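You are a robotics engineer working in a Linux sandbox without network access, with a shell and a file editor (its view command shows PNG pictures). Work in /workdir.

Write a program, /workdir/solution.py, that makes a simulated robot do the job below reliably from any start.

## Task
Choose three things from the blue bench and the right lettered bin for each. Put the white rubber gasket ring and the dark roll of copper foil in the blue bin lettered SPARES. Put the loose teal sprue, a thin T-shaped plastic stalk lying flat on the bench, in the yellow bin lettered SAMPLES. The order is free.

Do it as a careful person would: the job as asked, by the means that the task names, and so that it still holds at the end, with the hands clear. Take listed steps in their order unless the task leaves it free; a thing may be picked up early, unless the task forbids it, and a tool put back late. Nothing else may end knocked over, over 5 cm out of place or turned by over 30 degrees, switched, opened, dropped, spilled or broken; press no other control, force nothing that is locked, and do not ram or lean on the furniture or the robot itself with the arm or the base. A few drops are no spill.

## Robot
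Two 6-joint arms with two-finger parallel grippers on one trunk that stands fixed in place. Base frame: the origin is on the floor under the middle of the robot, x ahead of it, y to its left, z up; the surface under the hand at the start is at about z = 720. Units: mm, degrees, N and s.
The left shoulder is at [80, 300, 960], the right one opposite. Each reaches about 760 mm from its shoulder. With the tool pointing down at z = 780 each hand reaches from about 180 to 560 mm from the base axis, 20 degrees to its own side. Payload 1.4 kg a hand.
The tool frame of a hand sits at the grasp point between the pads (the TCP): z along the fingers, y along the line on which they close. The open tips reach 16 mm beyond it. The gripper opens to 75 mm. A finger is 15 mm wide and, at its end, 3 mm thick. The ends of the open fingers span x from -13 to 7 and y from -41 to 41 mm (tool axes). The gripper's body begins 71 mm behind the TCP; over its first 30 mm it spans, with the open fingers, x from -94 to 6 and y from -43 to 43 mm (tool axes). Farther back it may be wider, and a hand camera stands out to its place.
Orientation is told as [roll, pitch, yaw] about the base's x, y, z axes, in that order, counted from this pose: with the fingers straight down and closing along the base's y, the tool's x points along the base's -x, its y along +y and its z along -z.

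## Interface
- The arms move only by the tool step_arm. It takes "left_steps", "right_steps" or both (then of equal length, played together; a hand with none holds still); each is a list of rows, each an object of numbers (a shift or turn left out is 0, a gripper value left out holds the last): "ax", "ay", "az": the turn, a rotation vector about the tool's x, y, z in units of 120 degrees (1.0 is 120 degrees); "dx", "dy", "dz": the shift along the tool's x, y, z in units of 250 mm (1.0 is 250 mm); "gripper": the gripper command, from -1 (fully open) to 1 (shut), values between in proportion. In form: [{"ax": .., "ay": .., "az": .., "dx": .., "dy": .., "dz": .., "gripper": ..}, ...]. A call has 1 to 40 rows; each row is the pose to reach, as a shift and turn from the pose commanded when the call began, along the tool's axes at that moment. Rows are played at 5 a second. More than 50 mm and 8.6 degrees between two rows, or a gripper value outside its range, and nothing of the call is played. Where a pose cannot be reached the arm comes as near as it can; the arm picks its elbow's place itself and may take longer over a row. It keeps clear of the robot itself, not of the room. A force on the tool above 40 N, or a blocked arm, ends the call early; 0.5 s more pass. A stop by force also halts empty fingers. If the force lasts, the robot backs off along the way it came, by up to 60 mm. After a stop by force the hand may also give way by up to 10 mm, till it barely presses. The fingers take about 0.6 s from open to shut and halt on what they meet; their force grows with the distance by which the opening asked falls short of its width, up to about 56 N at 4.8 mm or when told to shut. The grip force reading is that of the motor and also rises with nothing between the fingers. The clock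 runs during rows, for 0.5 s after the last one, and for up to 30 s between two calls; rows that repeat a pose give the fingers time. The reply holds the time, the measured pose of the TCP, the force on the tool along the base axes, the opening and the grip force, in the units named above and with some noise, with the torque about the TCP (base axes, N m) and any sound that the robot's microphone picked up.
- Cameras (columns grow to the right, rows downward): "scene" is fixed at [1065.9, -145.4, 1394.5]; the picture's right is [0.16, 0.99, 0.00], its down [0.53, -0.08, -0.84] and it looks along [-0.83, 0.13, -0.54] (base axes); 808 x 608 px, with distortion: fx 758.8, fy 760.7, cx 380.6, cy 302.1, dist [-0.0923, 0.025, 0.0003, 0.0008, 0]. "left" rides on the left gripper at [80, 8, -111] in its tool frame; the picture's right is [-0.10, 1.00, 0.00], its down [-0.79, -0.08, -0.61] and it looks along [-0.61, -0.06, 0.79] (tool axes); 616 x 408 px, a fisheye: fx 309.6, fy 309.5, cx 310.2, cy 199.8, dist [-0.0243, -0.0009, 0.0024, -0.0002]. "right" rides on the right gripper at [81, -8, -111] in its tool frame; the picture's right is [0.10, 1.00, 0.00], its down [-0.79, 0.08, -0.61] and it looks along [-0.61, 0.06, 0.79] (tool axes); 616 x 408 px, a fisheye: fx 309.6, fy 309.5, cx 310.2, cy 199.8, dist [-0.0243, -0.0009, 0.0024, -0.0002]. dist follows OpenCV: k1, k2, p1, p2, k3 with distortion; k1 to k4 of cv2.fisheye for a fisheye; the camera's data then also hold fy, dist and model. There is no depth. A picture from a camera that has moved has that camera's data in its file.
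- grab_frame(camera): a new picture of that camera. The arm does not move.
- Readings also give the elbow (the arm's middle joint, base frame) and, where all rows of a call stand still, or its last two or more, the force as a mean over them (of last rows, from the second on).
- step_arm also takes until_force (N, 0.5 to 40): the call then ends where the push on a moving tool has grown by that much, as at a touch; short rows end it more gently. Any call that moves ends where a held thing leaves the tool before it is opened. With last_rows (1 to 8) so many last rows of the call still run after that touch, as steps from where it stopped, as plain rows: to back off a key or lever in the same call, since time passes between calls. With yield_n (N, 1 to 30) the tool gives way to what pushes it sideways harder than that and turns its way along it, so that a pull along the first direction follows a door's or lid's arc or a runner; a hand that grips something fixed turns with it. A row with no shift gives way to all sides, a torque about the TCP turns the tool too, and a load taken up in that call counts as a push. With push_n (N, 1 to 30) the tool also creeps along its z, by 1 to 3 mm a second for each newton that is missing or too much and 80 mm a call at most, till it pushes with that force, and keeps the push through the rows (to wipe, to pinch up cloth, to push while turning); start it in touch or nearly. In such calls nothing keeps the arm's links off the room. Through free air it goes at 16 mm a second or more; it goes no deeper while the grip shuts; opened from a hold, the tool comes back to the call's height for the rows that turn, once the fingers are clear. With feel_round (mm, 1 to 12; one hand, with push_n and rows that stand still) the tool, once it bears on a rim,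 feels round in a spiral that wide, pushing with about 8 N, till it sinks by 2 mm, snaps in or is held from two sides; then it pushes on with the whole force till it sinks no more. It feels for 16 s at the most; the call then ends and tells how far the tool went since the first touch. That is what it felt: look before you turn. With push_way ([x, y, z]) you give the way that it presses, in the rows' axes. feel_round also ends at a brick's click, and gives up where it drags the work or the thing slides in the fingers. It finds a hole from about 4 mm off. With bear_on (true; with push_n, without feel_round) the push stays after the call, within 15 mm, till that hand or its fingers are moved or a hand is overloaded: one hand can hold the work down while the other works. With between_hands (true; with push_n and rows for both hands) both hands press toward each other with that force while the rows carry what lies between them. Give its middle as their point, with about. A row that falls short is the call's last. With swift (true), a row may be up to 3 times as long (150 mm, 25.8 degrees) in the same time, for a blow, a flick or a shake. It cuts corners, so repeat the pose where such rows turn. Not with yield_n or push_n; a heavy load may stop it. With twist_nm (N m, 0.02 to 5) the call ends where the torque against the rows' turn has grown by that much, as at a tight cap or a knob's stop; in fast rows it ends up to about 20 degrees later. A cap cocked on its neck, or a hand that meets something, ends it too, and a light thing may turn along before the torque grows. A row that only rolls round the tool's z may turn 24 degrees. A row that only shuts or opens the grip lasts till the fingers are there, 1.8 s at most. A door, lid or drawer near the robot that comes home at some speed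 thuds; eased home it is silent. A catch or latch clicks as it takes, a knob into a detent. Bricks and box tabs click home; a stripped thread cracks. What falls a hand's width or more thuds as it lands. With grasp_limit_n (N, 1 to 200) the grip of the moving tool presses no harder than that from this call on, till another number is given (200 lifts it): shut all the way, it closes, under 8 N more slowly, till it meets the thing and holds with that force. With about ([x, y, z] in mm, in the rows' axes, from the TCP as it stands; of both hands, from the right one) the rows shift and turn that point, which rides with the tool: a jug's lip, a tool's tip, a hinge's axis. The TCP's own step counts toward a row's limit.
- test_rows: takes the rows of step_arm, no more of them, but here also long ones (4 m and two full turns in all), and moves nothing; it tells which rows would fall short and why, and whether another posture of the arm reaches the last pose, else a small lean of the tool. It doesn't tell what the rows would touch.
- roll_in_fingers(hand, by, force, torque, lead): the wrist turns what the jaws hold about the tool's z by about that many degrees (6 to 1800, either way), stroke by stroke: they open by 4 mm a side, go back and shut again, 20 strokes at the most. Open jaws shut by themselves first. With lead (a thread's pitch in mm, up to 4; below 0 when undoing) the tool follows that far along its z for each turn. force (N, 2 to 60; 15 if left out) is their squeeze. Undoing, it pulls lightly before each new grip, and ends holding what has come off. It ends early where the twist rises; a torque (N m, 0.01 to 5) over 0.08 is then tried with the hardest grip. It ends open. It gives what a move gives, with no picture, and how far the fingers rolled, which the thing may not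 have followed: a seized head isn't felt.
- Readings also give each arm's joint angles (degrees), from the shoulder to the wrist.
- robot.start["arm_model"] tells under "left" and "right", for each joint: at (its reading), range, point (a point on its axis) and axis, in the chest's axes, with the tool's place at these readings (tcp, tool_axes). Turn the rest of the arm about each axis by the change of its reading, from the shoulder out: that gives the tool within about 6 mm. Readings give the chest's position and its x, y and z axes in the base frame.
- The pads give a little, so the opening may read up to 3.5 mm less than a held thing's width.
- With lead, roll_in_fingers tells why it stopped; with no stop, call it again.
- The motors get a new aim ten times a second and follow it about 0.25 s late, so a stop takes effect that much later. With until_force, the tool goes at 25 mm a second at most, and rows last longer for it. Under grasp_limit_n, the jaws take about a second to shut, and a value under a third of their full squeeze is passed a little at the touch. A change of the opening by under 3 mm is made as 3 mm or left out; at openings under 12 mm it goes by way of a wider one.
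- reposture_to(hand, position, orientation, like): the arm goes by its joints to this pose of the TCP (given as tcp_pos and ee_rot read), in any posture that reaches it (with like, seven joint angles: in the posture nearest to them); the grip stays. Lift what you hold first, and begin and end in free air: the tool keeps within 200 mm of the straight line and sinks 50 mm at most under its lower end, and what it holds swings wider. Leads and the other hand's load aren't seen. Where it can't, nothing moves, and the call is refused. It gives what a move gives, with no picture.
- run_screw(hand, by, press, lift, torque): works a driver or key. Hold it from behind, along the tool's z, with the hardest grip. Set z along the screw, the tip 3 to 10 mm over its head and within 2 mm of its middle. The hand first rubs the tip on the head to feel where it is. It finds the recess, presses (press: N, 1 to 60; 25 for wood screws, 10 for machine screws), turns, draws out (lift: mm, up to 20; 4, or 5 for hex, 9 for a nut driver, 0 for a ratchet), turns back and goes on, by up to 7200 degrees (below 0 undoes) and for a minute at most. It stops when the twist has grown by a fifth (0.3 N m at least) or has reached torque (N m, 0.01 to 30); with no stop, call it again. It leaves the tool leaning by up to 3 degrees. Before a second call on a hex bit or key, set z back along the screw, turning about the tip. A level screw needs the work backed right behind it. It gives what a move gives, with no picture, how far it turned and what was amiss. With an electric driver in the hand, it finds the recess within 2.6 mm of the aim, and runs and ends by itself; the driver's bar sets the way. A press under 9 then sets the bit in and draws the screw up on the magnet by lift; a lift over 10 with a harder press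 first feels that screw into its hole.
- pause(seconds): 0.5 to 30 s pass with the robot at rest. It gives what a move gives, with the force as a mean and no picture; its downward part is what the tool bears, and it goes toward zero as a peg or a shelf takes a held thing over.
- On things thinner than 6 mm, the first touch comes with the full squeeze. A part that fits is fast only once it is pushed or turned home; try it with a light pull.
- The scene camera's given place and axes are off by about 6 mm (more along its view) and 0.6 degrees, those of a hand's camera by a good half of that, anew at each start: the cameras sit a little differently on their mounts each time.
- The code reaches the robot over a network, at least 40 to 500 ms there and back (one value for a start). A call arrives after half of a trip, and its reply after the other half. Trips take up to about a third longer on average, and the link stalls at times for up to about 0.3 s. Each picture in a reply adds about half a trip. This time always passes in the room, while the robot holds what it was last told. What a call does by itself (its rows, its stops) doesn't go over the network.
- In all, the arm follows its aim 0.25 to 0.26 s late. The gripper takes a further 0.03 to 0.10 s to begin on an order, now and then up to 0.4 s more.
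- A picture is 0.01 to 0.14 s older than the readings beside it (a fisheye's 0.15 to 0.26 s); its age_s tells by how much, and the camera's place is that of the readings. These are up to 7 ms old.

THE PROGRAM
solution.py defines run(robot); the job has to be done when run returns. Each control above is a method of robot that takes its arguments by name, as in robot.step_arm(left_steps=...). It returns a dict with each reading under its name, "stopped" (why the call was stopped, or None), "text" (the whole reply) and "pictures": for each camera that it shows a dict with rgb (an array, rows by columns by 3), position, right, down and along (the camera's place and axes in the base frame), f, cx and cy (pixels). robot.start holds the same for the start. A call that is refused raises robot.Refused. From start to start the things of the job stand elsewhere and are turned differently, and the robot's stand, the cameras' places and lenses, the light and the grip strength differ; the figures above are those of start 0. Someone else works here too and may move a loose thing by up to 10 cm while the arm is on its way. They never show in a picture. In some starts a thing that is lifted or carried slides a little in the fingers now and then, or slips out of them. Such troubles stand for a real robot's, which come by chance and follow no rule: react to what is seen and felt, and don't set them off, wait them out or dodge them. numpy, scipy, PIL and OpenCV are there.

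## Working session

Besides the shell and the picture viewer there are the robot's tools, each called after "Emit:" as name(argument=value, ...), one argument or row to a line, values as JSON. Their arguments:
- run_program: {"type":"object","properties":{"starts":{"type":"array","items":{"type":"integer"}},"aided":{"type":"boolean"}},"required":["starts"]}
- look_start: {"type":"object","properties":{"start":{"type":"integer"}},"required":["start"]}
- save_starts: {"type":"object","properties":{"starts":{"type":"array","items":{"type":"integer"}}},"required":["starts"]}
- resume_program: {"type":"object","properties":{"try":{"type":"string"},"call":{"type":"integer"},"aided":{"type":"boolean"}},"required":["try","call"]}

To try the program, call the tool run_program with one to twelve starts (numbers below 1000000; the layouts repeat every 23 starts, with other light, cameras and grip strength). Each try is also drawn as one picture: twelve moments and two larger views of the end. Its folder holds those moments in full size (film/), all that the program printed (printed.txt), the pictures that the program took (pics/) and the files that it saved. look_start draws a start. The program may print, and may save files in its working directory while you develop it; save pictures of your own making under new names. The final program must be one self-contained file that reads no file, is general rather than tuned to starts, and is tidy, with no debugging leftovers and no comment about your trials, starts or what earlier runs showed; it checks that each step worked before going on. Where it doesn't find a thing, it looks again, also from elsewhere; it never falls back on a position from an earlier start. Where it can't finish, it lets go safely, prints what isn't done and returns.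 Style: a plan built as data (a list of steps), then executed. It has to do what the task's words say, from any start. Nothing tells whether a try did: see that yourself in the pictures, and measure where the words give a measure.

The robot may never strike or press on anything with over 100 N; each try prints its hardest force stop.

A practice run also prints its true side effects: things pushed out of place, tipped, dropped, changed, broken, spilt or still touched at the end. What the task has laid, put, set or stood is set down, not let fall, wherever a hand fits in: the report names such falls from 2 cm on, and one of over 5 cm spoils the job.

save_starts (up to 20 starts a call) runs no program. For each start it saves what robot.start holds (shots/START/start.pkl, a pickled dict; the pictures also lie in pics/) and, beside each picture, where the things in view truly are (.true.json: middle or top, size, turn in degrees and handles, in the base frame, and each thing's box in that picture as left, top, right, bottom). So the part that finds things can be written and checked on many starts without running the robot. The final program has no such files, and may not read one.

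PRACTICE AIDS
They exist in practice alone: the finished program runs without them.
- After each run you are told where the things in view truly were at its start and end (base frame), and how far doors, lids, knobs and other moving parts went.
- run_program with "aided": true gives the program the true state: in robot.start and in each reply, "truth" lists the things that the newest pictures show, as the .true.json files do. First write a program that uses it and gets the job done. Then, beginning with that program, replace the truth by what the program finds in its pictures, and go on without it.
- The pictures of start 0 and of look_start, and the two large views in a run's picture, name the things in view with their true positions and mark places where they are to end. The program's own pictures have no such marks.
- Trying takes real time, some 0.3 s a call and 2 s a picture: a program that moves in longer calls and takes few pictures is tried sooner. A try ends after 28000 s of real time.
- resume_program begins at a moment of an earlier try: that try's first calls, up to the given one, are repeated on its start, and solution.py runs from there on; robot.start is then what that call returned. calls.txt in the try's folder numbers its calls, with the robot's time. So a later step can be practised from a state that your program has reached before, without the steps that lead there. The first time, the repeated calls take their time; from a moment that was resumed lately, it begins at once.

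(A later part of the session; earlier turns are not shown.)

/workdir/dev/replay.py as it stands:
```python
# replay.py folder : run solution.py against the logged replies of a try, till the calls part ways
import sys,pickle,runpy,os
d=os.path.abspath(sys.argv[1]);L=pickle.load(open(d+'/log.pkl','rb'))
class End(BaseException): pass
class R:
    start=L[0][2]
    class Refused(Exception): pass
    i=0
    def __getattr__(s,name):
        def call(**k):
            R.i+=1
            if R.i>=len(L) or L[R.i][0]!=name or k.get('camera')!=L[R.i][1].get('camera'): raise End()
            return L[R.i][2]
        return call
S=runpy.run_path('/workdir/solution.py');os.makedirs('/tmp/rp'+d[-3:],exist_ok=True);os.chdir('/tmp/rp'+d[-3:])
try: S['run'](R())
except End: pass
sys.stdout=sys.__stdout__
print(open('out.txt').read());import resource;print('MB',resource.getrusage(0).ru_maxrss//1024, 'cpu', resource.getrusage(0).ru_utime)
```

```bash
cd /workdir && cat src/p3_things.py src/p4_plan.py
```

```text
# ---------------------------------------------------------------- the things

Grip = namedtuple("Grip", "pose cost")  # the tool's pose in the thing's frame
Jaws = namedtuple("Jaws", "open shut force least most")  # the gaps to ask for, and those that mean a hold


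class Thing:
    """Something on the bench. Its seat is its frame, with the origin under its middle."""

    round = False         # whether its yaw is of no account
    colour = edge = None  # the maps that show its surface and the step at its outline
    step = 0.3            # a clear step in the edge map
    levels = ()           # heights at which it fills its outline
    hull = None           # points whose convex hull holds it
    plain = 0.45          # the score from which it counts as seen
    strides = (3, 1.6, 0.8, 0.5)  # the steps by which it is fitted

    def __init__(self, name):
        self.name, self.seat = name, None

    @property
    def top(self):
        return float(self.seat[2, 3] + self.hull[:, 2].max())

    def shift_from(self, seat):
        """How far any part of it is from where it would be in that seat."""
        points = np.zeros((1, 3)) if self.round else self.hull
        return np.linalg.norm(transform(self.seat, points) - transform(seat, points), axis=1).max()

    def could_be_at(self, seat):
        return True

    def postures(self):
        """The shapes in which it may be found after it was lost from sight."""
        return [self]

    def local(self, points):
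        """The x and y of points in this thing's frame."""
        (cos, _, _, x), (sin, _, _, y) = self.seat[:2].tolist()
        x, y = points[..., 0] - x, points[..., 1] - y
        return x * cos + y * sin, y * cos - x * sin

    def outline(self, u, v):
        """Signed distance to its outline as seen from above."""
        raise NotImplementedError

    def probes(self, eye, blur):
        """Points on it, and twice as many just off it, for a camera at eye in its frame."""
        raise NotImplementedError

    def contrast(self, shades):
        """The step in the edge map between the three sets of probes."""
        return np.maximum(shades[:, 0] - shades[:, 1:].max(1), 0)

    def distance(self, points):
        return prism_distance(self.outline(*self.local(points)), points[..., 2] - self.top)

    def hides(self, points, eye):
        """Whether it stands between the points and the eye."""
        rise = np.clip((self.top - points[..., 2:]) / (eye[2] - points[..., 2:]), 0, 1)
        inside = np.array([self.outline(*self.local(points + (eye - points) * (rise * share))) < 0
                           for share in np.linspace(0, 1, 7)])
        return inside.any(0) & ~inside.all(0)


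def silhouette(hull, eye):
    """The edges that bound the convex hull of some points as seen from an eye, all the same way round."""
    rays = unit(hull - eye)
    bounding = (np.cross(rays[:, None], rays) @ rays.T).max(-1) < 1e-9
    return [(hull[i], hull[j]) for i, j in np.argwhere(bounding) if i != j]


def probes_beside(edges, eye, blur):
    """Points just inside and just outside the edges of a silhouette."""
    points, outwards = [], []
    for a, b in edges:
        count = max(int(np.linalg.norm(a - b) / 14), 1)
        points += list(np.linspace(a, b, count + 2)[1:-1])
        outwards += [unit(np.cross(a - eye, b - eye)) * (1.5 + blur)] * count
    points = np.array(points)
    return points - outwards, points + outwards, points + outwards


class Bin(Thing):
    """An open bin. Its front, at -x, is cut down and bears the label."""

    step, levels, plain, strides = 0.6, (10, 62, 115), 0.35, (6, 3, 1.6, 0.8, 0.5)
    hull = np.r_[corners((-111, -70, 0), (111, 70, 0))[::2], corners((-117, -74.5, 125), (117, 74.5, 125))[::2]]

    def __init__(self, name, colour):
        super().__init__(name)
        self.colour = self.edge = colour

    def could_be_at(self, seat):
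        """Its ends look much alike, so a bin that seems to have turned right round has not."""
        return self.seat is None or self.seat[:3, 0] @ seat[:3, 0] > 0

    def outline(self, u, v):
        return box_distance(u, v, 117.5, 75)

    def distance(self, points):
        (u, v), z = self.local(points), points[..., 2] - BENCH
        flare = 0.04 * np.clip(z, 0, 125)
        walls = np.minimum(box_distance(u, np.abs(v) - 71, 117.5, 4), box_distance(u - 111 - flare / 5, v, 6, 75))
        return np.minimum(prism_distance(walls, z - 125), prism_distance(box_distance(u + 112, v, 4, 75), z - 74))

    def holds(self, points):
        return self.outline(*self.local(points)) < -3

    def probes(self, eye, blur):
        cut_down = np.array([0.97, 0.8, 0.56])
        edges = [(a * cut_down, b * cut_down) if a[0] == b[0] == -117 else (a, b)
                 for a, b in silhouette(self.hull, eye)]
        if eye[0] < -160:
            edges += [np.array([(-114, -side * 48, z), (-114, side * 48, z)]) for side, z in ((1, 31), (-1, 55))]
        return probes_beside(edges, eye, blur)


def leaning(lean, tilt=0):
    """The tool's pose with the fingers leant from straight down toward +x and +y, by angles in degrees."""
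    return frame(turn=np.radians(tilt) * X) @ frame(turn=np.radians(-lean) * Y) @ DOWN


def flat_grips(contacts, outward_cost=0.0):
    """Grips with the fingertips on the floor, at contacts given as (x, y, heading of the hand, cost)."""
    grips = []
    for (x, y, heading, cost), lean, tilt in itertools.product(contacts, (-20, -10, 0, 10, 20, 30), (-12, 0, 12)):
        pose = frame((x, y, 0), heading * Z) @ leaning(lean, tilt) @ frame((2, 0, -13))
        pose[2, 3] -= transform(pose, corners((-8, -4, 16), (4, 4, 16)))[:, 2].min()
        grips.append(Grip(pose, cost + abs(lean) * 0.3 + abs(tilt) * 0.6 + max(lean - 10, 0) * outward_cost))
    return grips


class Ring(Thing):
    """It is taken by its wall and only just pinched, as fingertips that sink into the rubber stick in it."""

    colour, edge, levels, hull = "white", "log pale", (4,), np.r_[circle(33, 0, 16), circle(33, 7, 16)]
    round, flat, jaws = True, True, Jaws(26, 3.5, UNLIMITED, 3, 12)
    grips = flat_grips([(0, 29, 0, 0), (0, -29, 0, 0)], 0.7)

    def outline(self, u, v):
        return np.abs(np.hypot(u, v) - 29) - 3.5

    def distance(self, points):
        return prism_distance(np.hypot(*self.local(points)) - 33, points[..., 2] - self.top)

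    def probes(self, eye, blur):
        return circle(29, 4), circle(24.5 - blur, 4), circle(33.5 + blur, 4)


class Sprue(Thing):
    colour, edge, step, levels = "teal", "log pale", 0.25, (3.5,)
    hull = np.array([(x, y, z) for z in (0, 7) for x, y in
                     [(-65, 0), (-40, 0), (-15, 0), (10, 0), (35, 0), (62, -17), (65, 0), (62, 17)]], float)
    flat, jaws = True, Jaws(26, 0, 25, 1.5, 12)
    grips = flat_grips([(x, 0, heading, cost) for x, cost in ((14, 0), (32, 3), (-4, 4)) for heading in (0, np.pi)])

    def outline(self, u, v):
        return np.minimum(box_distance(u, v, 64.5, 3.5), box_distance(u - 60, v, 2.5, 16.5))

    def probes(self, eye, blur):
        along = np.linspace(-60, 52, 20)
        points = np.r_[np.c_[along, np.zeros(20)], [(60, y) for y in (-14, -11.5, -9, 9, 11.5, 14)]]
        aside = np.r_[np.outer(4.2 + along / 70 + blur, (0, 1)), [(3 + blur, 0)] * 6]
        return tuple(np.c_[points + side * aside, np.full(26, 3.5)] for side in (0, -1, 1))


class Roll(Thing):
    colour, edge, levels, hull = "copper", "log red and blue", (82,), np.r_[circle(30, 0, 16), circle(30, 84, 16)]
    round, flat, step, plain, jaws = True, False, 0.5, 0.35, Jaws(FULL_GAP, 0, 45, 50, 66)
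    grips = [Grip(frame((0, 0, height)) @ leaning(lean) @ frame((3, 0, 0)), lean * 0.15 + cost)
             for lean in (0, 8, 16, 24, 30, 36, 44, 52) for height, cost in ((62, 0), (70, 3))]

    def postures(self):
        return [self, LyingRoll(self.name)]

    def outline(self, u, v):
        return np.hypot(u, v) - 30

    def probes(self, eye, blur):
        inner, outer = (np.r_[circle(29.7 + off, 82), circle(15 + off, 84, 16)] for off in (-1 - blur, 1 + blur))
        return inner, outer, outer

    def contrast(self, shades):
        return np.linalg.norm(shades[:, 0] - shades[:, 1], axis=-1)


class LyingRoll(Thing):
    """The roll once it has fallen over, with its axis along x. Its flanks mirror the bench and look dark."""

    colour, edge, levels, strides = "brown", "paint", (38,), Bin.strides
    hull = transform(frame((0, 0, 30), np.pi / 2 * Y), np.r_[circle(30, -40, 16), circle(30, 40, 16)])
    flat, jaws = False, Roll.jaws
    grips = [Grip(frame((0, 0, 30), heading * Z) @ leaning(lean, tilt) @ frame((3, 0, -4)),
                  abs(lean) * 0.15 + abs(tilt) * 0.4)
             for heading in (0, np.pi) for lean in (-12, 0, 12, 24, 36, 50) for tilt in (-18, 0, 18)]

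    def postures(self):
        return [self, Roll(self.name)]

    def outline(self, u, v):
        return box_distance(u, v, 41, 30)

    def probes(self, eye, blur):
        inner, outer, _ = probes_beside(silhouette(self.hull, eye), eye, blur)
        return inner * [0.85, 0.4, 0.4] + 21 * Z, inner, outer

    def contrast(self, shades):
        return np.maximum(shades[:, 2] - shades[:, 1], 0)


# ---------------------------------------------------------------- finding the things

SEARCH_GRID = Grid(3.0)
Sighting = namedtuple("Sighting", "score seen seat")  # seen adds up the share of the thing that each view shows
UNSEEN = Sighting(0, 0, None)


def visible(view, points, blockers):
    clear = view.sample(view.free, view.project(points)) > 0
    for blocker in blockers:
        clear &= ~blocker.hides(points, view.pose[:3, 3])
    return clear


def rate(thing, views, seat, shifts, blockers, blur=0.0):
    """How well the thing's outline shows at seats near one, and how much of it is in view."""
    total, weights, seen = np.zeros(len(shifts)), 0.0, 0.0
    for view in views:
        size = np.linalg.norm(seat[:3, 3] - view.pose[:3, 3]) / view.focal[0]
        probes = np.array(thing.probes(np.linalg.solve(seat, view.pose[:, 3])[:3], blur + size))
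        clear = visible(view, transform(seat, probes), blockers).all(0)
        if clear.any():
            pixels = view.project(transform((seat @ shifts)[:, None], probes[:, clear]))
            contrast = thing.contrast(view.sample(view.maps[thing.edge], pixels))
            values = np.tanh(contrast / thing.step) * view.sample(view.maps[thing.colour], pixels[:, 0])
            weight = 1 / (0.6 + size)
            total += weight * values.sum(1) / len(clear)
            weights += weight * clear.mean()
            seen += clear.mean()
    return total / max(weights, 1e-6), seen


def sighting_at(thing, views, seat, blockers):
    scores, seen = rate(thing, views, seat, frame()[None], blockers)
    return Sighting(scores[0], seen, seat)


def refine(thing, views, seat, blockers):
    """The best fit of the thing near a seat."""
    steps = range(-2, 3)
    offsets = np.array(list(itertools.product(steps, steps, [0], [0], [0], [0] if thing.round else steps)))
    for stride in thing.strides:
        trials = offsets * stride * [1, 1, 0, 0, 0, 1 / 70]
        scores = rate(thing, views, seat, frame(*np.hsplit(trials, 2)), blockers, max(stride - 1, 0))[0]
        seat = seat @ frame(*np.split(np.average(trials, 0, np.exp((scores - scores.max()) / 0.012)), 2))
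    return sighting_at(thing, views, seat, blockers)


def likely_spots(thing, views, blockers, allowed):
    """Spots at which the thing's colour fills its outline and stops there."""
    found = seen = 0
    for view in views:
        points = np.array([SEARCH_GRID.at(BENCH + level) for level in thing.levels])
        clear = np.float32(visible(view, points, blockers))
        colour = view.sample(view.maps[thing.colour], view.project(points))
        found = found + np.where(clear > 0, colour, 1).min(0) * clear.mean(0)
        seen = seen + clear.mean(0)
    evidence = found / (seen + 0.2)
    reach = int((np.linalg.norm(thing.hull[:, :2], axis=1).max() + 20) / SEARCH_GRID.step)
    x, y = np.meshgrid(*[np.arange(-reach, reach + 1) * SEARCH_GRID.step] * 2)
    best, best_yaw = np.zeros_like(evidence), np.zeros_like(evidence)
    for yaw in [0.0] if thing.round else np.radians(np.arange(0, 360, 6)):
        distance = thing.outline(x * np.cos(yaw) + y * np.sin(yaw), y * np.cos(yaw) - x * np.sin(yaw))
        inside, around = distance < 0, (distance > 3) & (distance < 14)
        scores = cv2.filter2D(evidence, -1, np.float32(inside / inside.sum() - around / around.sum()))
        best_yaw[scores > best], best = yaw, np.maximum(best, scores)
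    best *= allowed
    peaks = np.argwhere((best > 0.08) & (best == cv2.dilate(best, np.ones((9, 9), np.uint8))))
    peaks = sorted(peaks, key=lambda peak: -best[tuple(peak)])[:6]
    spots = [np.r_[SEARCH_GRID.point(column, row), best_yaw[row, column]] for row, column in peaks]
    return spots + [spot + np.pi * Z for spot in spots[:3] if not thing.round]


def merit(sighting):
    """The score of a sighting where the thing was expected, less if little of it is in view."""
    return sighting.score * min(1, sighting.seen + 0.35)


def merit_unexpected(sighting):
    """The score of a sighting in a new place, less if no second view bears it out."""
    return merit(sighting) * (0.65 + 0.35 * ramp(sighting.seen, 1.0, 1.6))


def search(thing, views, blockers, bins, allowed):
    """The best sighting of a thing on the bench or in one of the bins."""
    sightings = [UNSEEN]
    for spot in likely_spots(thing, views, blockers, allowed):
        floor = BIN_FLOOR if any(container.holds(spot) for container in bins) else BENCH
        seat = frame(np.r_[spot[:2], floor], spot[2] * Z)
        if thing.could_be_at(seat):
            sightings.append(refine(thing, views, seat, blockers))
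    return max(sightings, key=merit_unexpected)


def paint_share(views):
    """For each cell of the search grid, the share of the views that show blue paint there."""
    found = seen = 0
    for view in views:
        pixels = view.project(SEARCH_GRID.at(BENCH))
        clear = view.sample(view.free, pixels) > 0
        found, seen = found + clear * (view.sample(view.maps["paint"], pixels) > 0.22), seen + clear
    return np.float32(found / np.maximum(seen, 1))


def bench_area(paint):
    """The cells of the search grid that lie on or next to the bench, within the arms' reach."""
    hull = cv2.convexHull(cv2.findNonZero(np.uint8(cv2.blur(paint, (15, 15)) > 0.7 * paint.max())))
    area = cv2.dilate(cv2.fillConvexPoly(np.zeros(paint.shape, np.uint8), hull, 1), np.ones((21, 21), np.uint8))
    points = SEARCH_GRID.at(BENCH)[..., :2]
    return (area > 0) & (np.min([np.linalg.norm(points - base[:2], axis=-1) for base in ARM_BASE.values()], 0) < 700)


# ---------------------------------------------------------------- choosing grips and places

TRAVEL_HEIGHT = RIM + 32  # nothing of a travelling hand or its load hangs lower
SLACK = 22.0              # how much lower than it was taken a load may come to hang
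LEVEL = 20.0              # the rise from one pose of a column to the next
DETOUR = 45.0             # the cost of setting a thing down on the bench and taking it again
YAWS = frame(turn=np.outer(np.radians(np.arange(0, 360, 15)), Z))

Column = namedtuple("Column", "cost seat poses")  # the tool's poses from a thing's seat up to travel height
Transfer = namedtuple("Transfer", "cost hand grip pick place")


def crowding(room):
    return np.where(room > 3, 70 * np.exp(-np.abs(room) / 7), np.inf)


def room_around(points, obstacles):
    """The least distance from each set of points to the obstacles and to the robot's own beam."""
    points = np.float32(points)
    beam = prism_distance(box_distance(points[..., 0] - 40, points[..., 1], 110, 420), points[..., 2] - 865)
    return np.min([beam] + [obstacle.distance(points) for obstacle in obstacles], 0).min(-1)


def pose_costs(hand, poses, gap, obstacles):
    """How awkward tool poses are for the arm and how tight for the hand."""
    joints, fits = arm_joints(hand, poses)
    costs = np.full(len(poses), np.inf)
    for some in np.array_split(np.flatnonzero(fits), fits.sum() // 100 + 1) if fits.any() else ():
        costs[some] = (crowding(room_around(body_points(hand, poses[some], gap), obstacles))
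                       + 8 * ramp(-joints[some, 2], 0.5, 0.95) + 1.5 * joints[some, 5] ** 2)
    return costs


def within_reach(hand, pose, most=50):
    """The pose leant outward by as few degrees as the arm needs to get there, or as it is if that does not help."""
    outward = unit((pose[:3, 3] - ARM_BASE[hand]) * [1, 1, 0])
    leant = nudged(pose, turn=np.outer(np.radians(np.arange(most)), np.cross(outward, Z)))
    return leant[arm_joints(hand, leant)[1].argmax()]


def way_up(hand, pose, load):
    """Poses from this one straight up to travel height, with a load given by points in the tool frame."""
    poses = [pose]
    while transform(poses[-1], np.r_[hand_points(FULL_GAP), load])[:, 2].min() < TRAVEL_HEIGHT:
        poses.append(within_reach(hand, nudged(poses[-1], LEVEL * Z)))
    return np.array(poses)


def load_points(thing, grip):
    """Points in the tool frame round a held thing, which may droop or slide down."""
    return transform(np.linalg.inv(grip.pose), np.r_[thing.hull, thing.hull - SLACK * Z])


def hover_level(thing, grip):
    """The pose of a column at which the fingertips are well clear of the thing."""
    return int(np.ceil((thing.hull[:, 2].max() + 38 - grip.pose[2, 3]) / LEVEL))


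def best_column(hand, thing, grip, seats, costs, obstacles, placing):
    """The cheapest way down to one of the seats, each of which has a cost of its own."""
    poses, load, best = seats @ grip.pose, load_points(thing, grip), Column(np.inf, None, None)
    bounds = costs + pose_costs(hand, poses, thing.jaws.open, obstacles)
    for index in np.argsort(bounds)[:8]:
        if bounds[index] >= best.cost:
            break
        column = way_up(hand, poses[index], load)
        eye = transform(column[hover_level(thing, grip)], CAMERA[None])[0]
        hull = transform(seats[index], thing.hull)
        hidden = np.any([obstacle.hides(hull, eye) for obstacle in obstacles], 0).mean()
        tightest = pose_costs(hand, column[1:], thing.jaws.open, obstacles).max()
        cost = max(bounds[index], costs[index] + tightest - 6) + 30 * hidden
        if placing:
            cost += 0.3 * crowding(room_around(transform(column, load), obstacles).min())
        best = min(best, Column(cost, seats[index], column), key=lambda option: option.cost)
    return best


def own_seats(thing):
    return thing.seat @ YAWS if thing.round else thing.seat[None]


def seats_in(container, thing, obstacles):
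    """The seats that a thing can take in a bin, and how tight each of them is."""
    places = frame([(u, v, BIN_FLOOR - BENCH) for u in range(-70, 71, 10) for v in range(-30, 31, 10)])
    seats = (container.seat @ places[:, None] @ YAWS).reshape(-1, 4, 4)
    costs = crowding(room_around(transform(seats, thing.hull), obstacles))
    return seats[np.isfinite(costs)], costs[np.isfinite(costs)]


def cost_to_follower(thing, seats, follower, container, obstacles):
    """For each seat of a round thing in a bin, how hard it then is to set another round thing beside it."""
    obstacles = [obstacle for obstacle in obstacles if obstacle is not follower]
    other_seats, tightness = seats_in(container, follower, obstacles)
    costs = tightness + np.min([
        grip.cost + pose_costs(hand, other_seats @ grip.pose, follower.jaws.open, obstacles)
        + min(DETOUR, pose_costs(hand, own_seats(follower) @ grip.pose, follower.jaws.open, obstacles).min())
        for hand in HANDS for grip in follower.grips], 0, initial=300)
    order = np.argsort(costs)
    spots, cheapest = np.unique(other_seats[order, :2, 3].round(), axis=0, return_index=True)
    apart, costs = np.linalg.norm(seats[:, None, :2, 3] - spots, axis=-1), costs[order[cheapest]]
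    return np.min(costs + crowding(apart - thing.hull[:, 0].max() - follower.hull[:, 0].max()), 1, initial=300)


def nearer_hand(pose):
    return min(HANDS, key=lambda hand: np.linalg.norm(ARM_BASE[hand] - pose[:3, 3]))


def seats_on_bench(thing, goal, paint, obstacles):
    """Seats on bare paint from which the arm nearest to a goal can take the thing on."""
    base = ARM_BASE[nearer_hand(goal)]
    size = 2 * int((thing.hull[:, 0].max() + 10) / SEARCH_GRID.step) + 1
    points = SEARCH_GRID.at(BENCH)[::8, ::8][cv2.blur(paint, (size, size))[::8, ::8] > 0.7]
    room = room_around(points[:, None], obstacles) - thing.hull[:, 0].max()
    costs = crowding(room / 3) + 0.3 * np.abs(np.linalg.norm((points - base)[:, :2], axis=1) - 390)
    chosen = np.argsort(costs)[:40]
    return (frame(points[chosen])[:, None] @ YAWS).reshape(-1, 4, 4), np.repeat(costs[chosen], len(YAWS))


def best_transfer(thing, seats, costs, obstacles, doubts):
    """The cheapest hand, grip and columns that take the thing to one of the seats.

    doubts adds to the cost of each (hand, grip number) that has already failed.
    """
    picks, own, best = [], own_seats(thing), Transfer(np.inf, None, None, None, None)
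    for hand, (number, grip) in itertools.product(HANDS, enumerate(thing.grips)):
        pick = best_column(hand, thing, grip, own, np.zeros(len(own)), obstacles, False)
        picks.append(Transfer(pick.cost + grip.cost + doubts[hand, number], hand, number, pick, None))
    for option in sorted(picks, key=lambda option: option.cost):
        if option.cost + costs.min(initial=np.inf) < best.cost:
            place = best_column(option.hand, thing, thing.grips[option.grip], seats, costs, obstacles, True)
            best = min(best, option._replace(cost=option.cost + place.cost, place=place), key=lambda t: t.cost)
    return best
```

```bash
cd /workdir && cat src/p5_arms.py; cat dev/build.sh dev/drop.py dev/wrap.py
```

```text
# ---------------------------------------------------------------- moving the arms

NO_LOAD = np.empty((0, 3))
LONGEST_CALL = 26                             # in rows, so that no call turns a hand by half a turn
SINKING, LEVEL_MOVE, RISING = 0.0, 4.0, 17.0  # how far joint friction holds a hand back, in mm


def filled_in(poses, stride):
    """The rows that lead through the poses, from the first on, in steps of at most stride."""
    rows = []
    for start, end in zip(poses, poses[1:]):
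        step = difference(end, start)
        count = int(max(np.linalg.norm(step[:3]) / stride, np.linalg.norm(step[3:]) / 0.12)) + 1
        rows += [nudged(start, *np.split(step * (k + 1) / count, 2)) for k in range(count)]
    return rows


def lookout(hand, azimuth, radius=255, height=1010, yaw=0):
    """A pose high over the bench; the angles are in degrees, toward the hand's own side."""
    side = np.radians(1 if hand == "left" else -1)
    position = ARM_BASE[hand] * [1, 1, 0] + [radius * np.cos(side * azimuth), radius * np.sin(side * azimuth), height]
    return within_reach(hand, frame(position, side * (azimuth + yaw) * Z) @ DOWN)


class Arms:
    """Moves the hands to true poses, through what the matched views tell of the arms' errors."""

    def __init__(self, robot):
        self.robot, self.reading = robot, robot.start
        self.commands = {hand: self.read(hand) for hand in HANDS}
        self.mounts = {hand: frame(CAMERA) for hand in HANDS}
        self.loads = {hand: NO_LOAD for hand in HANDS}
        self.drags = {hand: LEVEL_MOVE for hand in HANDS}
        self.fixes = []

    def read(self, hand):
        return read_pose(self.reading, hand)

    def gap(self, hand):
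        return self.reading[f"{hand}_gripper_width"]

    def squeeze(self, hand):
        return self.reading[f"{hand}_grip_force"]

    def corrected(self, hand, poses, at, sign):
        """The poses with the errors that the arm has at others added or taken off."""
        mount = self.mounts[hand]
        errors = expected_errors([Sight(hand, pose, pose @ mount) for pose in at], self.fixes)[0].reshape(-1, 6)
        return nudged(poses @ mount, *np.hsplit(sign * errors, 2)) @ np.linalg.inv(mount)

    def pose(self, hand):
        read = self.read(hand)[None]
        return self.corrected(hand, read, read, 1)[0]

    def as_read(self, hand, poses):
        """What the arm reads when it is truly at the poses."""
        return self.corrected(hand, poses, self.corrected(hand, poses, poses, -1), -1)

    def lag(self, hand):
        return difference(self.commands[hand], self.read(hand))

    def aims(self, hand, path, drag):
        """The commands for a path as read: ahead of it by the arm's lag, and by the change of its drag."""
        outward = unit((self.read(hand)[:3, 3] - ARM_BASE[hand]) * [1, 1, 0])
        give = np.r_[Z + outward / 3, 0.0016 * np.cross(outward, Z)]
        lag = self.lag(hand) + (drag - self.drags[hand]) * give
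        self.drags[hand] = drag
        return [within_reach(hand, aim, 10) for aim in nudged(path, *np.split(lag, 2))]

    def play(self, commands, gap=None, **options):
        """Run the hands through lists of commanded poses. Returns why the call was stopped, if it was."""
        count, steps = max(map(len, commands.values())) + 1, {}
        if count > LONGEST_CALL:
            return (self.play({hand: poses[:count // 2] for hand, poses in commands.items()}, gap)
                    or self.play({hand: poses[count // 2:] or poses[-1:] for hand, poses in commands.items()}, gap))
        grip = {} if gap is None else {"gripper": 1 - 2 * gap / FULL_GAP}
        for hand, poses in commands.items():
            local = np.linalg.inv(self.commands[hand]) @ [poses[min(k, len(poses) - 1)] for k in range(count)]
            rows = np.c_[local[:, :3, 3] / 250, turn_of(local) / np.radians(120)].tolist()
            steps[f"{hand}_steps"] = [dict(zip(("dx", "dy", "dz", "ax", "ay", "az"), row), **grip) for row in rows]
        lags = {hand: self.lag(hand) for hand in commands}
        self.reading = self.robot.step_arm(**steps, **options)
        cut_short = self.reading["stopped"] or "push_n" in options or "out of reach" in self.reading["text"]
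        for hand, poses in commands.items():
            self.commands[hand] = nudged(self.read(hand), *np.split(lags[hand], 2)) if cut_short else poses[-1]
        return self.reading["stopped"]

    def grip(self, hand, gap, force=UNLIMITED):
        """Open or shut the fingers on the spot."""
        self.play({hand: [self.commands[hand]] * (3 if gap > 12 else 7)}, gap, grasp_limit_n=force)

    def follow(self, hand, poses, stride=15):
        """Go up or down through true poses."""
        path = self.as_read(hand, np.array(poses))
        aims = self.aims(hand, path, RISING if path[-1, 2, 3] > self.read(hand)[2, 3] else SINKING)
        if self.play({hand: filled_in([self.commands[hand], *aims], stride)}):
            raise Trouble(f"the {hand} hand was {self.reading['stopped']}")

    def descend(self, hand, poses):
        """Go down through true poses in short stages, each of which makes good the miss of the last."""
        for start in range(-(len(poses) % 2), len(poses), 2):
            stage = poses[max(start, 0):start + 2]
            self.follow(hand, stage, 8)
            if self.miss(hand, stage[-1]) > 22 or self.reading[f"{hand}_ft_force"][2] > 9:
                raise Trouble(f"something is in the way of the {hand} hand")

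    def miss(self, hand, pose):
        """How far the fingertips or the hand's body are from where the pose puts them."""
        error = difference(self.pose(hand), pose)
        return max(np.linalg.norm(error[:3]), 100 * np.linalg.norm(error[3:]))

    def rise(self, hand):
        """Go straight up to travel height."""
        for _ in range(2):
            way = way_up(hand, nudged(self.pose(hand), 8 * Z), self.loads[hand])
            if len(way) > 1:
                self.follow(hand, way[1:])

    def travel(self, goals, gap=None):
        """Take hands up to travel height, then by their joints to their goals."""
        commands = {}
        for hand in goals:
            self.rise(hand)
        for hand, goal in goals.items():
            start, self.drags[hand] = self.commands[hand], LEVEL_MOVE
            end = within_reach(hand, nudged(self.as_read(hand, goal[None])[0], max(self.lag(hand)[2], 0) * Z))
            joints = np.linspace(arm_joints(hand, start)[0], arm_joints(hand, end)[0], 7)
            commands[hand] = filled_in([start, *arm_frames(hand, joints)[-1][1:-1], end], 36)
        if self.play(commands, gap):
            raise Trouble(f"a move was {self.reading['stopped']}")

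    def press_down(self, hand):
        """Creep straight down until the hand bears lightly on what is below."""
        down = (-self.pose(hand)[2, :3]).tolist()
        for _ in range(15):
            height = self.read(hand)[2, 3]
            self.play({hand: [self.commands[hand]] * 8}, push_n=2, push_way=down)
            if height - self.read(hand)[2, 3] < 12:
                return
#!/bin/bash
cd /workdir
python3 - "$1" "$2" <<'Q'
import glob,sys
s='\n\n\n'.join(open(f).read().strip('\n') for f in sorted(glob.glob('src/p[0-9]*.py')))+'\n'
if sys.argv[1]=='dev': s+=open('dev/wrap.py').read()
if sys.argv[2]: s+=open('dev/drop.py').read().replace('DROPSPEC',sys.argv[2])
open('solution.py','w').write(s)
Q
python3 -c "import runpy;runpy.run_path('solution.py')" && wc -l solution.py


# ---- development: make a held thing fall once
_DROP_THING, _DROP_CALLS = DROPSPEC
_drop = {'left': 1, 'count': 0, 'rng': None}
_grasp = Job.grasp
def _grasped(self, hold):
    _grasp(self, hold)
    if hold.thing.name == _DROP_THING and _drop['left']:
        _drop['rng'] = np.random.default_rng(int(self.robot.start['pictures']['scene']['rgb'].sum()))
        _drop.update(hold=hold, count=int(_drop['rng'].choice(_DROP_CALLS)))
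Job.grasp = _grasped
def _step_arm(s, **k):
    call = _Spy.__getattr__(s, 'step_arm')
    key = _drop['count'] and _drop['hold'].hand + '_steps'
    if key in k:
        _drop['count'] -= 1
        if not _drop['count']:
            _drop['left'] = 0
            if _DROP_CALLS == (1,):
                tool = read_pose(_log[-1][2], key[:-6]); yaw = _drop['rng'].uniform(-0.9, 0.9)
                lean = np.arcsin(-tool[2, 0])
                path = [tool, nudged(tool, 60 * Z), nudged(tool, 60 * Z, yaw * Z) @ frame(turn=-0.85 * Y)]
                local = np.linalg.inv(tool) @ filled_in(path, 20)
                k[key] = [dict(zip(("dx", "dy", "dz", "ax", "ay", "az"), row)) for row in np.c_[local[:, :3, 3] / 250, turn_of(local) / np.radians(120)].tolist()]
                call(**k); k[key] = [{'dx': 0}] * 4
            rows = k[key]; n = int(_drop['rng'].integers(max(len(rows) // 3, 1), len(rows)))
            jaws = _drop['hold'].thing.jaws
            rows = [dict(r) for r in rows[:n + 1]]
            for r in rows[max(n - 2, 0):]: r['gripper'] = 1 - min(jaws.most + 4, 75) / 37.5
            call(**{key: rows})
            r = dict(call(**{key: [{'gripper': 1 - jaws.shut / 37.5}] * 5}))
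            r['stopped'] = 'stopped by a made slip'
            _say('   MADE SLIP')
            return r
    return call(**k)
_Spy.step_arm = _step_arm


# ---- development wrapper
import sys as _sys, time as _time, pickle as _pickle, traceback as _tb
_run = run
_log = []
_out = None
np.set_printoptions(precision=1, suppress=True, linewidth=220)
cv2.setNumThreads(0)
def _say(*a): print(*a, file=_out, flush=True)
def _seat(s): return None if s is None else np.r_[s[:3, 3], np.degrees(np.arctan2(s[1, 0], s[0, 0]))]
class _Spy:
    def __init__(s, robot): s._r = robot; s.start = robot.start; s.Refused = robot.Refused; s.truth = {}
    def __getattr__(s, name):
        def call(**k):
            r = getattr(s._r, name)(**k); _log.append((name, k, r))
            for t in r.get('truth', []):
                o = s.truth.get(t['name'])
                if o and np.linalg.norm(np.subtract(o['centre'], t['centre'])) > (1.1 if 'bin' in t['name'] else 3): _say('      TRUTH', t['name'], t['centre'], t.get('yaw'), t.get('tilt'))
                s.truth[t['name']] = t
            return r
        return call
def _trace(cls, name, after):
    f = getattr(cls, name)
    def g(self, *a, **k):
        r = f(self, *a, **k); after(self, r, *a, **k); return r
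    setattr(cls, name, g)
def _play(s, r, paths, gap=None, **o):
    for h, p in paths.items():
        R = s.reading
        _say(f"{len(_log):3d} {R['time_s']:5.1f} {h[0]} n{len(p):2d} at{s.pose(h)[:3,3]} lag{difference(s.commands[h], s.read(h))*[1,1,1,57,57,57]} F{R[h+'_ft_force']} w{R[h+'_gripper_width']} g{R[h+'_grip_force']} {gap if gap is not None else ''} {[k for k in o] or ''} {r or ''}")
_trace(Arms, 'play', _play)
_trace(Arms, 'follow', lambda s, r, h, p, *a, **o: _say(f"        miss {difference(s.pose(h), p[-1])*[1,1,1,57,57,57]}"))
_register = register
def register(view, refs, known, things):
    m = expected_errors([view.sight], known)[0]; _register(view, refs, known, things)
    tool = view.pose @ np.linalg.inv(view.read) @ view.tool; exp = nudged(view.read, m[:3], m[3:]) @ np.linalg.inv(view.read) @ view.tool
    c = expected_errors([view.sight], known)[1]; d = difference(view.pose, view.read) - m
    _say(f"{len(_log):3d}   view {view.camera} {'ok' if view.matched else 'UNMATCHED'} surprise at tcp {difference(tool, exp)*[1,1,1,57,57,57]} chi {d @ np.linalg.solve(c, d):.0f}")
_refine, _search, _depth = refine, search, [0]
def refine(t, views, seat, b):
    r = _refine(t, views, seat, b)
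    if not _depth[0]: _say(f"      refine {t.name} {[v.camera[0] for v in views]} {r.score:.2f}/{r.seen:.2f} {_seat(r.seat)} shift {_seat(r.seat)-_seat(seat)}")
    return r
def search(t, views, *a):
    _depth[0] = 1; r = _search(t, views, *a); _depth[0] = 0
    _say(f"      search {t.name} {len(views)} {r.score:.2f}/{r.seen:.2f} {_seat(r.seat)}"); return r
def _chosen(s, t, thing, c):
    g = thing.grips[t.grip].pose
    _say(f"   PLAN {thing.name} {t.hand} cost {t.cost:.0f} lean {-np.degrees(np.arcsin(g[2,0])):.0f} tilt {np.degrees(np.arcsin(g[2,1])):.0f} from {t.pick.poses[0][:3,3]} to {t.place.poses[0][:3,3]} seat {_seat(t.place.seat)}")
_trace(Job, 'choose_transfer', _chosen)
def _surveyed(s, r):
    T = s.robot.truth
    for n, k in ((SAMPLES, 'sample bin'), (SPARES, 'spares bin'), (ROLL, ROLL), (RING, RING), (SPRUE, 'plastic sprue')):
        t = s.things[n]
        if k in T and t.seat is not None:
            _say('   SURVEY', n, _seat(t.seat)[:2] - T[k]['centre'][:2], '' if t.round else round((_seat(t.seat)[3] - T[k]['yaw'] - 90 + 180) % 360 - 180, 1))
_trace(Job, 'survey', _surveyed)
def run(robot):
    global _out
    _out = open('out.txt', 'w'); t0 = _time.process_time(); real = _sys.stdout
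    class Tee:
        def write(s, x): real.write(x); _out.write(x)
        def flush(s): pass
    _sys.stdout = Tee(); _log.append(('start', None, robot.start))
    try: _run(_Spy(robot))
    except Exception: _tb.print_exc(file=_sys.stdout)
    _say('cpu', _time.process_time() - t0, 'MB', __import__('resource').getrusage(0).ru_maxrss // 1024); _sys.stdout = real
    _pickle.dump(_log, open('log.pkl', 'wb'))
```

```bash
cd /workdir && cat src/p6_job.py
```

```text
# ---------------------------------------------------------------- the job

ATTEMPTS = 7
PARKED = {hand: lookout(hand, 20) for hand in HANDS}
SURVEY = [{hand: lookout(hand, 10) for hand in HANDS},
          {hand: lookout(hand, -35, yaw=20) for hand in HANDS},
          {"left": lookout("left", 45), "right": lookout("right", 35, yaw=-25)},
          {"left": lookout("left", 15, 400, 940, -75), "right": lookout("right", -30, 400, 940, 75)},
          {"left": lookout("left", -30, 400, 940, 75), "right": lookout("right", 15, 400, 940, -75)}]
FURTHER_LOOKOUTS = [(hand, lookout(hand, azimuth, radius, height, yaw))
                    for azimuth, radius, height, yaw in ((-35, 380, 960, 0), (0, 380, 960, 0), (-15, 255, 1010, -30),
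                                                         (40, 350, 970, 0), (-60, 330, 980, 30))
                    for hand in HANDS]

Hold = namedtuple("Hold", "hand thing grip")


class Moved(Trouble):
    """Something is no longer where it was seen."""


class Job:
    """The steps of the plan, and what is known about the bench."""

    def __init__(self, robot):
        self.robot, self.arms = robot, Arms(robot)
        self.bins = [Bin(SAMPLES, "yellow"), Bin(SPARES, "blue")]
        self.things = {thing.name: thing for thing in self.bins + [Roll(ROLL), Ring(RING), Sprue(SPRUE)]}
        self.references, self.paint, self.area = [], None, None
        self.hold, self.doubts, self.fallen = None, Counter(), set()

    def others(self, thing=None):
        return [other for other in self.things.values() if other is not thing and other.seat is not None]

    def blockers(self, thing):
        return [other for other in self.others(thing) if other.top > BENCH + 30]

    # ---- seeing

    def picture(self, camera):
        return View(camera, self.robot.grab_frame(camera=camera)["pictures"][camera], self.arms.reading)

    def look(self, camera):
        """A new view with its true pose."""
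        view = self.picture(camera)
        for hand, load in self.arms.loads.items():
            if len(load):
                view.free[view.outline(transform(self.arms.read(hand), load), 8)] = 0
        if camera == "scene":
            view.pose, view.matched = self.references[0].pose, True
            return view
        view.read = view.tool @ self.arms.mounts[camera]
        register(view, self.references, self.arms.fixes, self.others())
        if view.matched:
            self.arms.fixes.append(Fix(view.sight, view.pose))
        return view

    def search(self, thing, views):
        return search(thing, views, self.blockers(thing), [] if thing in self.bins else self.known_bins(), self.area)

    def recheck(self, thing, views):
        """Bring a thing's seat up to date. Returns whether the views show it."""
        near = UNSEEN if thing.seat is None else refine(thing, views, thing.seat, self.blockers(thing))
        if merit(near) < thing.plain + 0.15:
            elsewhere = self.search(thing, views)
            if merit_unexpected(elsewhere) > max(merit(near) + 0.1, thing.plain):
                thing.seat = elsewhere.seat
                return True
        if merit(near) >= thing.plain:
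            thing.seat = near.seat
        return merit(near) >= thing.plain

    def spot(self, name, views):
        """Search the views for a lost thing in each of its postures. Returns whether they show it."""
        sighting, thing = max(((self.search(thing, views), thing) for thing in self.things[name].postures()),
                              key=lambda pair: merit_unexpected(pair[0]))
        if merit_unexpected(sighting) > thing.plain:
            self.things[name], thing.seat = thing, sighting.seat
        return thing.seat is not None

    def known_bins(self):
        return [container for container in self.bins if container.seat is not None]

    def watch(self, things, views):
        """Raise Moved if the views show that some of the things have clearly been moved."""
        moved, views = [], [view for view in views if view.matched]
        for thing in things:
            before, score = thing.seat, sighting_at(thing, views, thing.seat, self.blockers(thing)).score
            self.recheck(thing, views)
            gain = sighting_at(thing, views, thing.seat, self.blockers(thing)).score - score
            if thing.shift_from(before) > 15 and gain > 0.15:
                moved.append(thing.name)
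            else:
                thing.seat = before
        if moved:
            raise Moved(f"the {' and the '.join(moved)} moved")

    def locate(self, name):
        """The thing of that name. If its seat is not known, look for it from one place after another."""
        if self.area is None:
            self.survey()
        if self.things[name].seat is None:
            self.arms.travel(PARKED)
            views = [self.look(camera) for camera in ("scene", *HANDS)]
            stations = [self.over(container) for container in self.known_bins()] + FURTHER_LOOKOUTS
            while not self.spot(name, views) and not self.spot(name, views[-1:]):
                if not stations:
                    raise Trouble(f"the {name} is nowhere to be seen")
                hand, pose = stations.pop(0)
                self.bring(hand, pose)
                views.append(self.look(hand))
        return self.things[name]

    @staticmethod
    def over(container):
        """The nearer hand, and its pose for looking into a bin."""
        hand = nearer_hand(container.seat)
        x, y = (container.seat[:3, 3] - ARM_BASE[hand])[:2]
        azimuth = np.degrees(np.arctan2(y, x)) * (1 if hand == "left" else -1)
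        return hand, lookout(hand, azimuth, np.clip(np.hypot(x, y) + 30, 300, 500), 930)

    # ---- handling

    def bring(self, hand, pose, gap=None):
        """Take one hand to a pose, with the other one parked."""
        for other in HANDS:
            if other != hand and self.arms.miss(other, PARKED[other]) > 40:
                self.arms.travel({other: PARKED[other]})
        self.arms.travel({hand: pose}, gap)

    def bin_seats(self, thing, container):
        """The seats in a bin and their costs, leaving room for what is still to go there."""
        obstacles = self.others(thing)
        seats, costs = seats_in(container, thing, obstacles)
        for step in PLAN:
            follower = self.things.get(step.thing)
            if (step.action, step.bin) == ("stow", container.name) and follower in obstacles \
                    and not container.holds(follower.seat[:3, 3]):
                extra = cost_to_follower(thing, seats, follower, container, obstacles)
                costs = costs + extra - extra.min(initial=np.inf)
        return seats, costs

    def choose(self, thing, container, best_way):
        """The best way into the bin or, if that is awkward, to a better place on the bench."""
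        way = best_way(*self.bin_seats(thing, container))
        if way.cost > 80:
            seats, costs = seats_on_bench(thing, container.seat, self.paint, self.others(thing))
            way = min(way, best_way(seats, costs + 25 + DETOUR), key=lambda option: option.cost)
        if not np.isfinite(way.cost):
            raise Trouble(f"no hand can take the {thing.name} to the {container.name}")
        return way

    def choose_transfer(self, thing, container):
        return self.choose(thing, container, lambda seats, costs: best_transfer(
            thing, seats, costs, self.others(thing), self.doubts))

    def choose_place(self, container):
        hand, thing, grip = self.hold
        return self.choose(thing, container, lambda seats, costs: best_column(
            hand, thing, grip, seats, costs, self.others(thing), True))

    def aim(self, thing, view, seat):
        """The seat, corrected to where a hand's view shows the thing. Raises Moved if it has left."""
        sighting = refine(thing, [view], thing.seat, self.blockers(thing))
        if merit(sighting) >= thing.plain + 0.15:
            thing.seat = sighting.seat
        elif sighting.seen < 0.4 or sighting.score > 0.25:
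            self.watch([thing], [view, self.look("scene")])
        else:
            thing.seat = None
            raise Moved(f"the {thing.name} is not where it was")
        if thing.shift_from(seat) > 20:
            raise Moved(f"the {thing.name} moved")
        return frame(thing.seat[:3, 3], turn_of(seat if thing.round else thing.seat))

    def holding(self, force=0.8):
        """Whether the fingers press on something as wide as what they are meant to hold."""
        hand, jaws = self.hold.hand, self.hold.thing.jaws
        return jaws.least <= self.arms.gap(hand) <= jaws.most and self.arms.squeeze(hand) > force

    def check_grip(self):
        if not self.holding():
            raise Trouble(f"the {self.hold.thing.name} has left the fingers")

    def grasp(self, hold):
        """Shut the fingers on the thing between them, afresh if they get no firm hold."""
        hand, thing, _ = hold
        for _ in range(3):
            self.hold = hold
            self.arms.grip(hand, thing.jaws.shut, thing.jaws.force)
            if self.holding(4):
                return
            self.release()
        raise Trouble(f"the fingers got no hold on the {thing.name}")

    def pick(self, thing, transfer):
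        """Take the thing, correcting the aim on the way down, and lift it."""
        arms, hand, grip = self.arms, transfer.hand, thing.grips[transfer.grip]
        column, hover = np.linalg.inv(transfer.pick.seat) @ transfer.pick.poses, hover_level(thing, grip)
        self.bring(hand, transfer.pick.poses[-1], thing.jaws.open)
        view = self.look(hand)
        self.watch(self.blockers(thing), [view, self.look("scene")])
        seat = self.aim(thing, view, transfer.pick.seat)
        arms.descend(hand, seat @ column[-2:hover - 1:-1])
        seat = self.aim(thing, self.look(hand), seat)
        if thing.flat:
            arms.descend(hand, seat @ [*column[hover - 1:0:-1], nudged(column[0], 5 * Z)])
            arms.press_down(hand)
            self.aim(thing, self.look(hand), seat)
            if thing.shift_from(seat) > 9:
                raise Moved(f"the {thing.name} is not between the fingers")
        else:
            arms.descend(hand, seat @ column[hover - 1:hover - 3:-1])
            seat = self.aim(thing, self.look(hand), seat)
            for pose in column[hover - 3::-1]:
                arms.descend(hand, [seat @ pose])
        grip = grip._replace(pose=nudged(grip.pose, (arms.pose(hand) - seat @ grip.pose)[2, 3] * Z))
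        thing.seat = None
        self.grasp(Hold(hand, thing, grip))
        arms.loads[hand] = load_points(thing, grip)
        arms.follow(hand, seat @ column[1:])
        self.check_grip()

    def release(self):
        hand, thing, _ = self.hold
        self.arms.grip(hand, thing.jaws.open)
        self.arms.loads[hand], self.hold = NO_LOAD, None

    def set_down(self):
        """Lower the held thing until it rests, and open the fingers without dragging them over the floor."""
        hand = self.hold.hand
        self.arms.press_down(hand)
        if self.hold.thing.flat:
            self.arms.follow(hand, [nudged(self.arms.pose(hand), 2 * Z)])
        self.release()

    def place(self, column):
        """Carry the held thing to the top of a column, set it down at its foot and see it there."""
        arms, (hand, thing, grip) = self.arms, self.hold
        poses = nudged(column.poses, (column.seat @ grip.pose - column.poses[0])[2, 3] * Z)
        hover = hover_level(thing, grip)
        self.bring(hand, poses[-1])
        self.check_grip()
        self.watch(self.known_bins(), [self.look(hand), self.look("scene")])
        arms.descend(hand, poses[-2:0 if thing.flat else 1:-1])
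        self.check_grip()
        self.set_down()
        self.fallen.discard(thing.name)
        thing.seat = column.seat
        arms.follow(hand, poses[1:hover + 1], 12)
        sighting = refine(thing, [self.look(hand)], thing.seat, self.blockers(thing))
        arms.follow(hand, poses[hover + 1:])
        if merit(sighting) >= thing.plain:
            thing.seat = sighting.seat
        elif not self.recheck(thing, [self.look(hand), self.look("scene")]):
            thing.seat = None

    def back_off(self):
        """After trouble, open fingers that have lost their thing and take the hands up."""
        if self.hold and not self.holding():
            self.fallen.add(self.hold.thing.name)
            self.release()
        for hand in HANDS:
            self.arms.rise(hand)

    def let_go(self):
        """Set down whatever is still held, on bare bench or else right below the hand."""
        self.back_off()
        if self.hold:
            hand, thing, grip = self.hold
            obstacles = self.others(thing)
            seats, costs = seats_on_bench(thing, self.arms.pose(hand), self.paint, obstacles)
            column = best_column(hand, thing, grip, seats, costs, obstacles, True)
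            if np.isfinite(column.cost):
                with contextlib.suppress(Trouble):
                    self.place(column)
        if self.hold:
            self.set_down()
            self.back_off()

    # ---- the steps

    def survey(self):
        """Look over the bench with both hands, calibrate the arms and find everything."""
        views = []
        for poses in SURVEY:
            self.arms.travel(poses, gap=0)
            views += [self.picture(hand) for hand in HANDS]
        self.references = [self.picture("scene")]
        self.references[0].flatten([])
        for hand in HANDS:
            own = [view for view in views if view.camera == hand]
            self.arms.mounts[hand] = frame(mount_shift(own)) @ np.linalg.inv(own[0].tool) @ own[0].read
            for view in own:
                view.read = view.tool @ self.arms.mounts[hand]
        for view in 2 * (views[2:] + views[:2]):
            if not view.matched:
                register(view, self.references, [], [])
                if view.matched:
                    self.references.append(view)
        register_together(self.references)
        self.arms.fixes = [Fix(view.sight, view.pose) for view in self.references[1:]]
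        self.paint = paint_share(self.references)
        self.area = bench_area(self.paint)
        for thing in self.things.values():
            self.recheck(thing, self.references)
        for view in self.references:
            view.flatten(self.others())
            view.maps.clear()

    def stowed(self, name, bin_name):
        if self.hold:
            return False
        for container in self.bins:
            self.locate(container.name)
        return self.things[bin_name].holds(self.locate(name).seat[:3, 3])

    def stow(self, name, bin_name):
        """Take a thing to its bin, until it is seen there. One that fell in is taken up and set down again."""
        self.doubts.clear()
        for _ in range(ATTEMPTS):
            if self.stowed(name, bin_name) and name not in self.fallen:
                return
            thing, container = self.things[name], self.things[bin_name]
            transfer = None if self.hold else self.choose_transfer(thing, container)
            column = transfer.place if transfer else self.choose_place(container)
            try:
                if transfer:
                    self.pick(thing, transfer)
                self.place(column)
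            except Trouble as trouble:
                print(f"Trying again, as {trouble}")
                if transfer and not isinstance(trouble, Moved):
                    self.doubts[transfer.hand, transfer.grip] += 5
                self.back_off()
        if not self.stowed(name, bin_name):
            raise Trouble("too many attempts")

    def confirm(self, name, bin_name):
        """Look into the bin once more, and fetch the thing again if it is not there."""
        hand, pose = self.over(self.locate(bin_name))
        self.bring(hand, pose, 0)
        thing, views = self.things[name], [self.look(hand), self.look("scene")]
        if thing.seat is not None and not self.recheck(thing, views) \
                and sighting_at(thing, views, thing.seat, self.blockers(thing)).seen > 0.5:
            thing.seat = None
        self.stow(name, bin_name)

    def withdraw(self):
        self.arms.travel(PARKED, FULL_GAP)


def run(robot):
    job, failures = Job(robot), (Trouble, robot.Refused, ValueError, cv2.error)
    for step in PLAN:
        try:
            getattr(job, step.action)(*filter(None, step[1:]))
        except failures as trouble:
            print(f"Not done: {' '.join(filter(None, step))}: {trouble}")
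            with contextlib.suppress(*failures):
                job.let_go()
```

```bash
cd /workdir && dev/build.sh dev && python3 dev/replay.py runs/017_start1000 | tail -3
```

```text
1544 solution.py
cpu 72.950319159 MB 414

MB 414 cpu 71.284627
```

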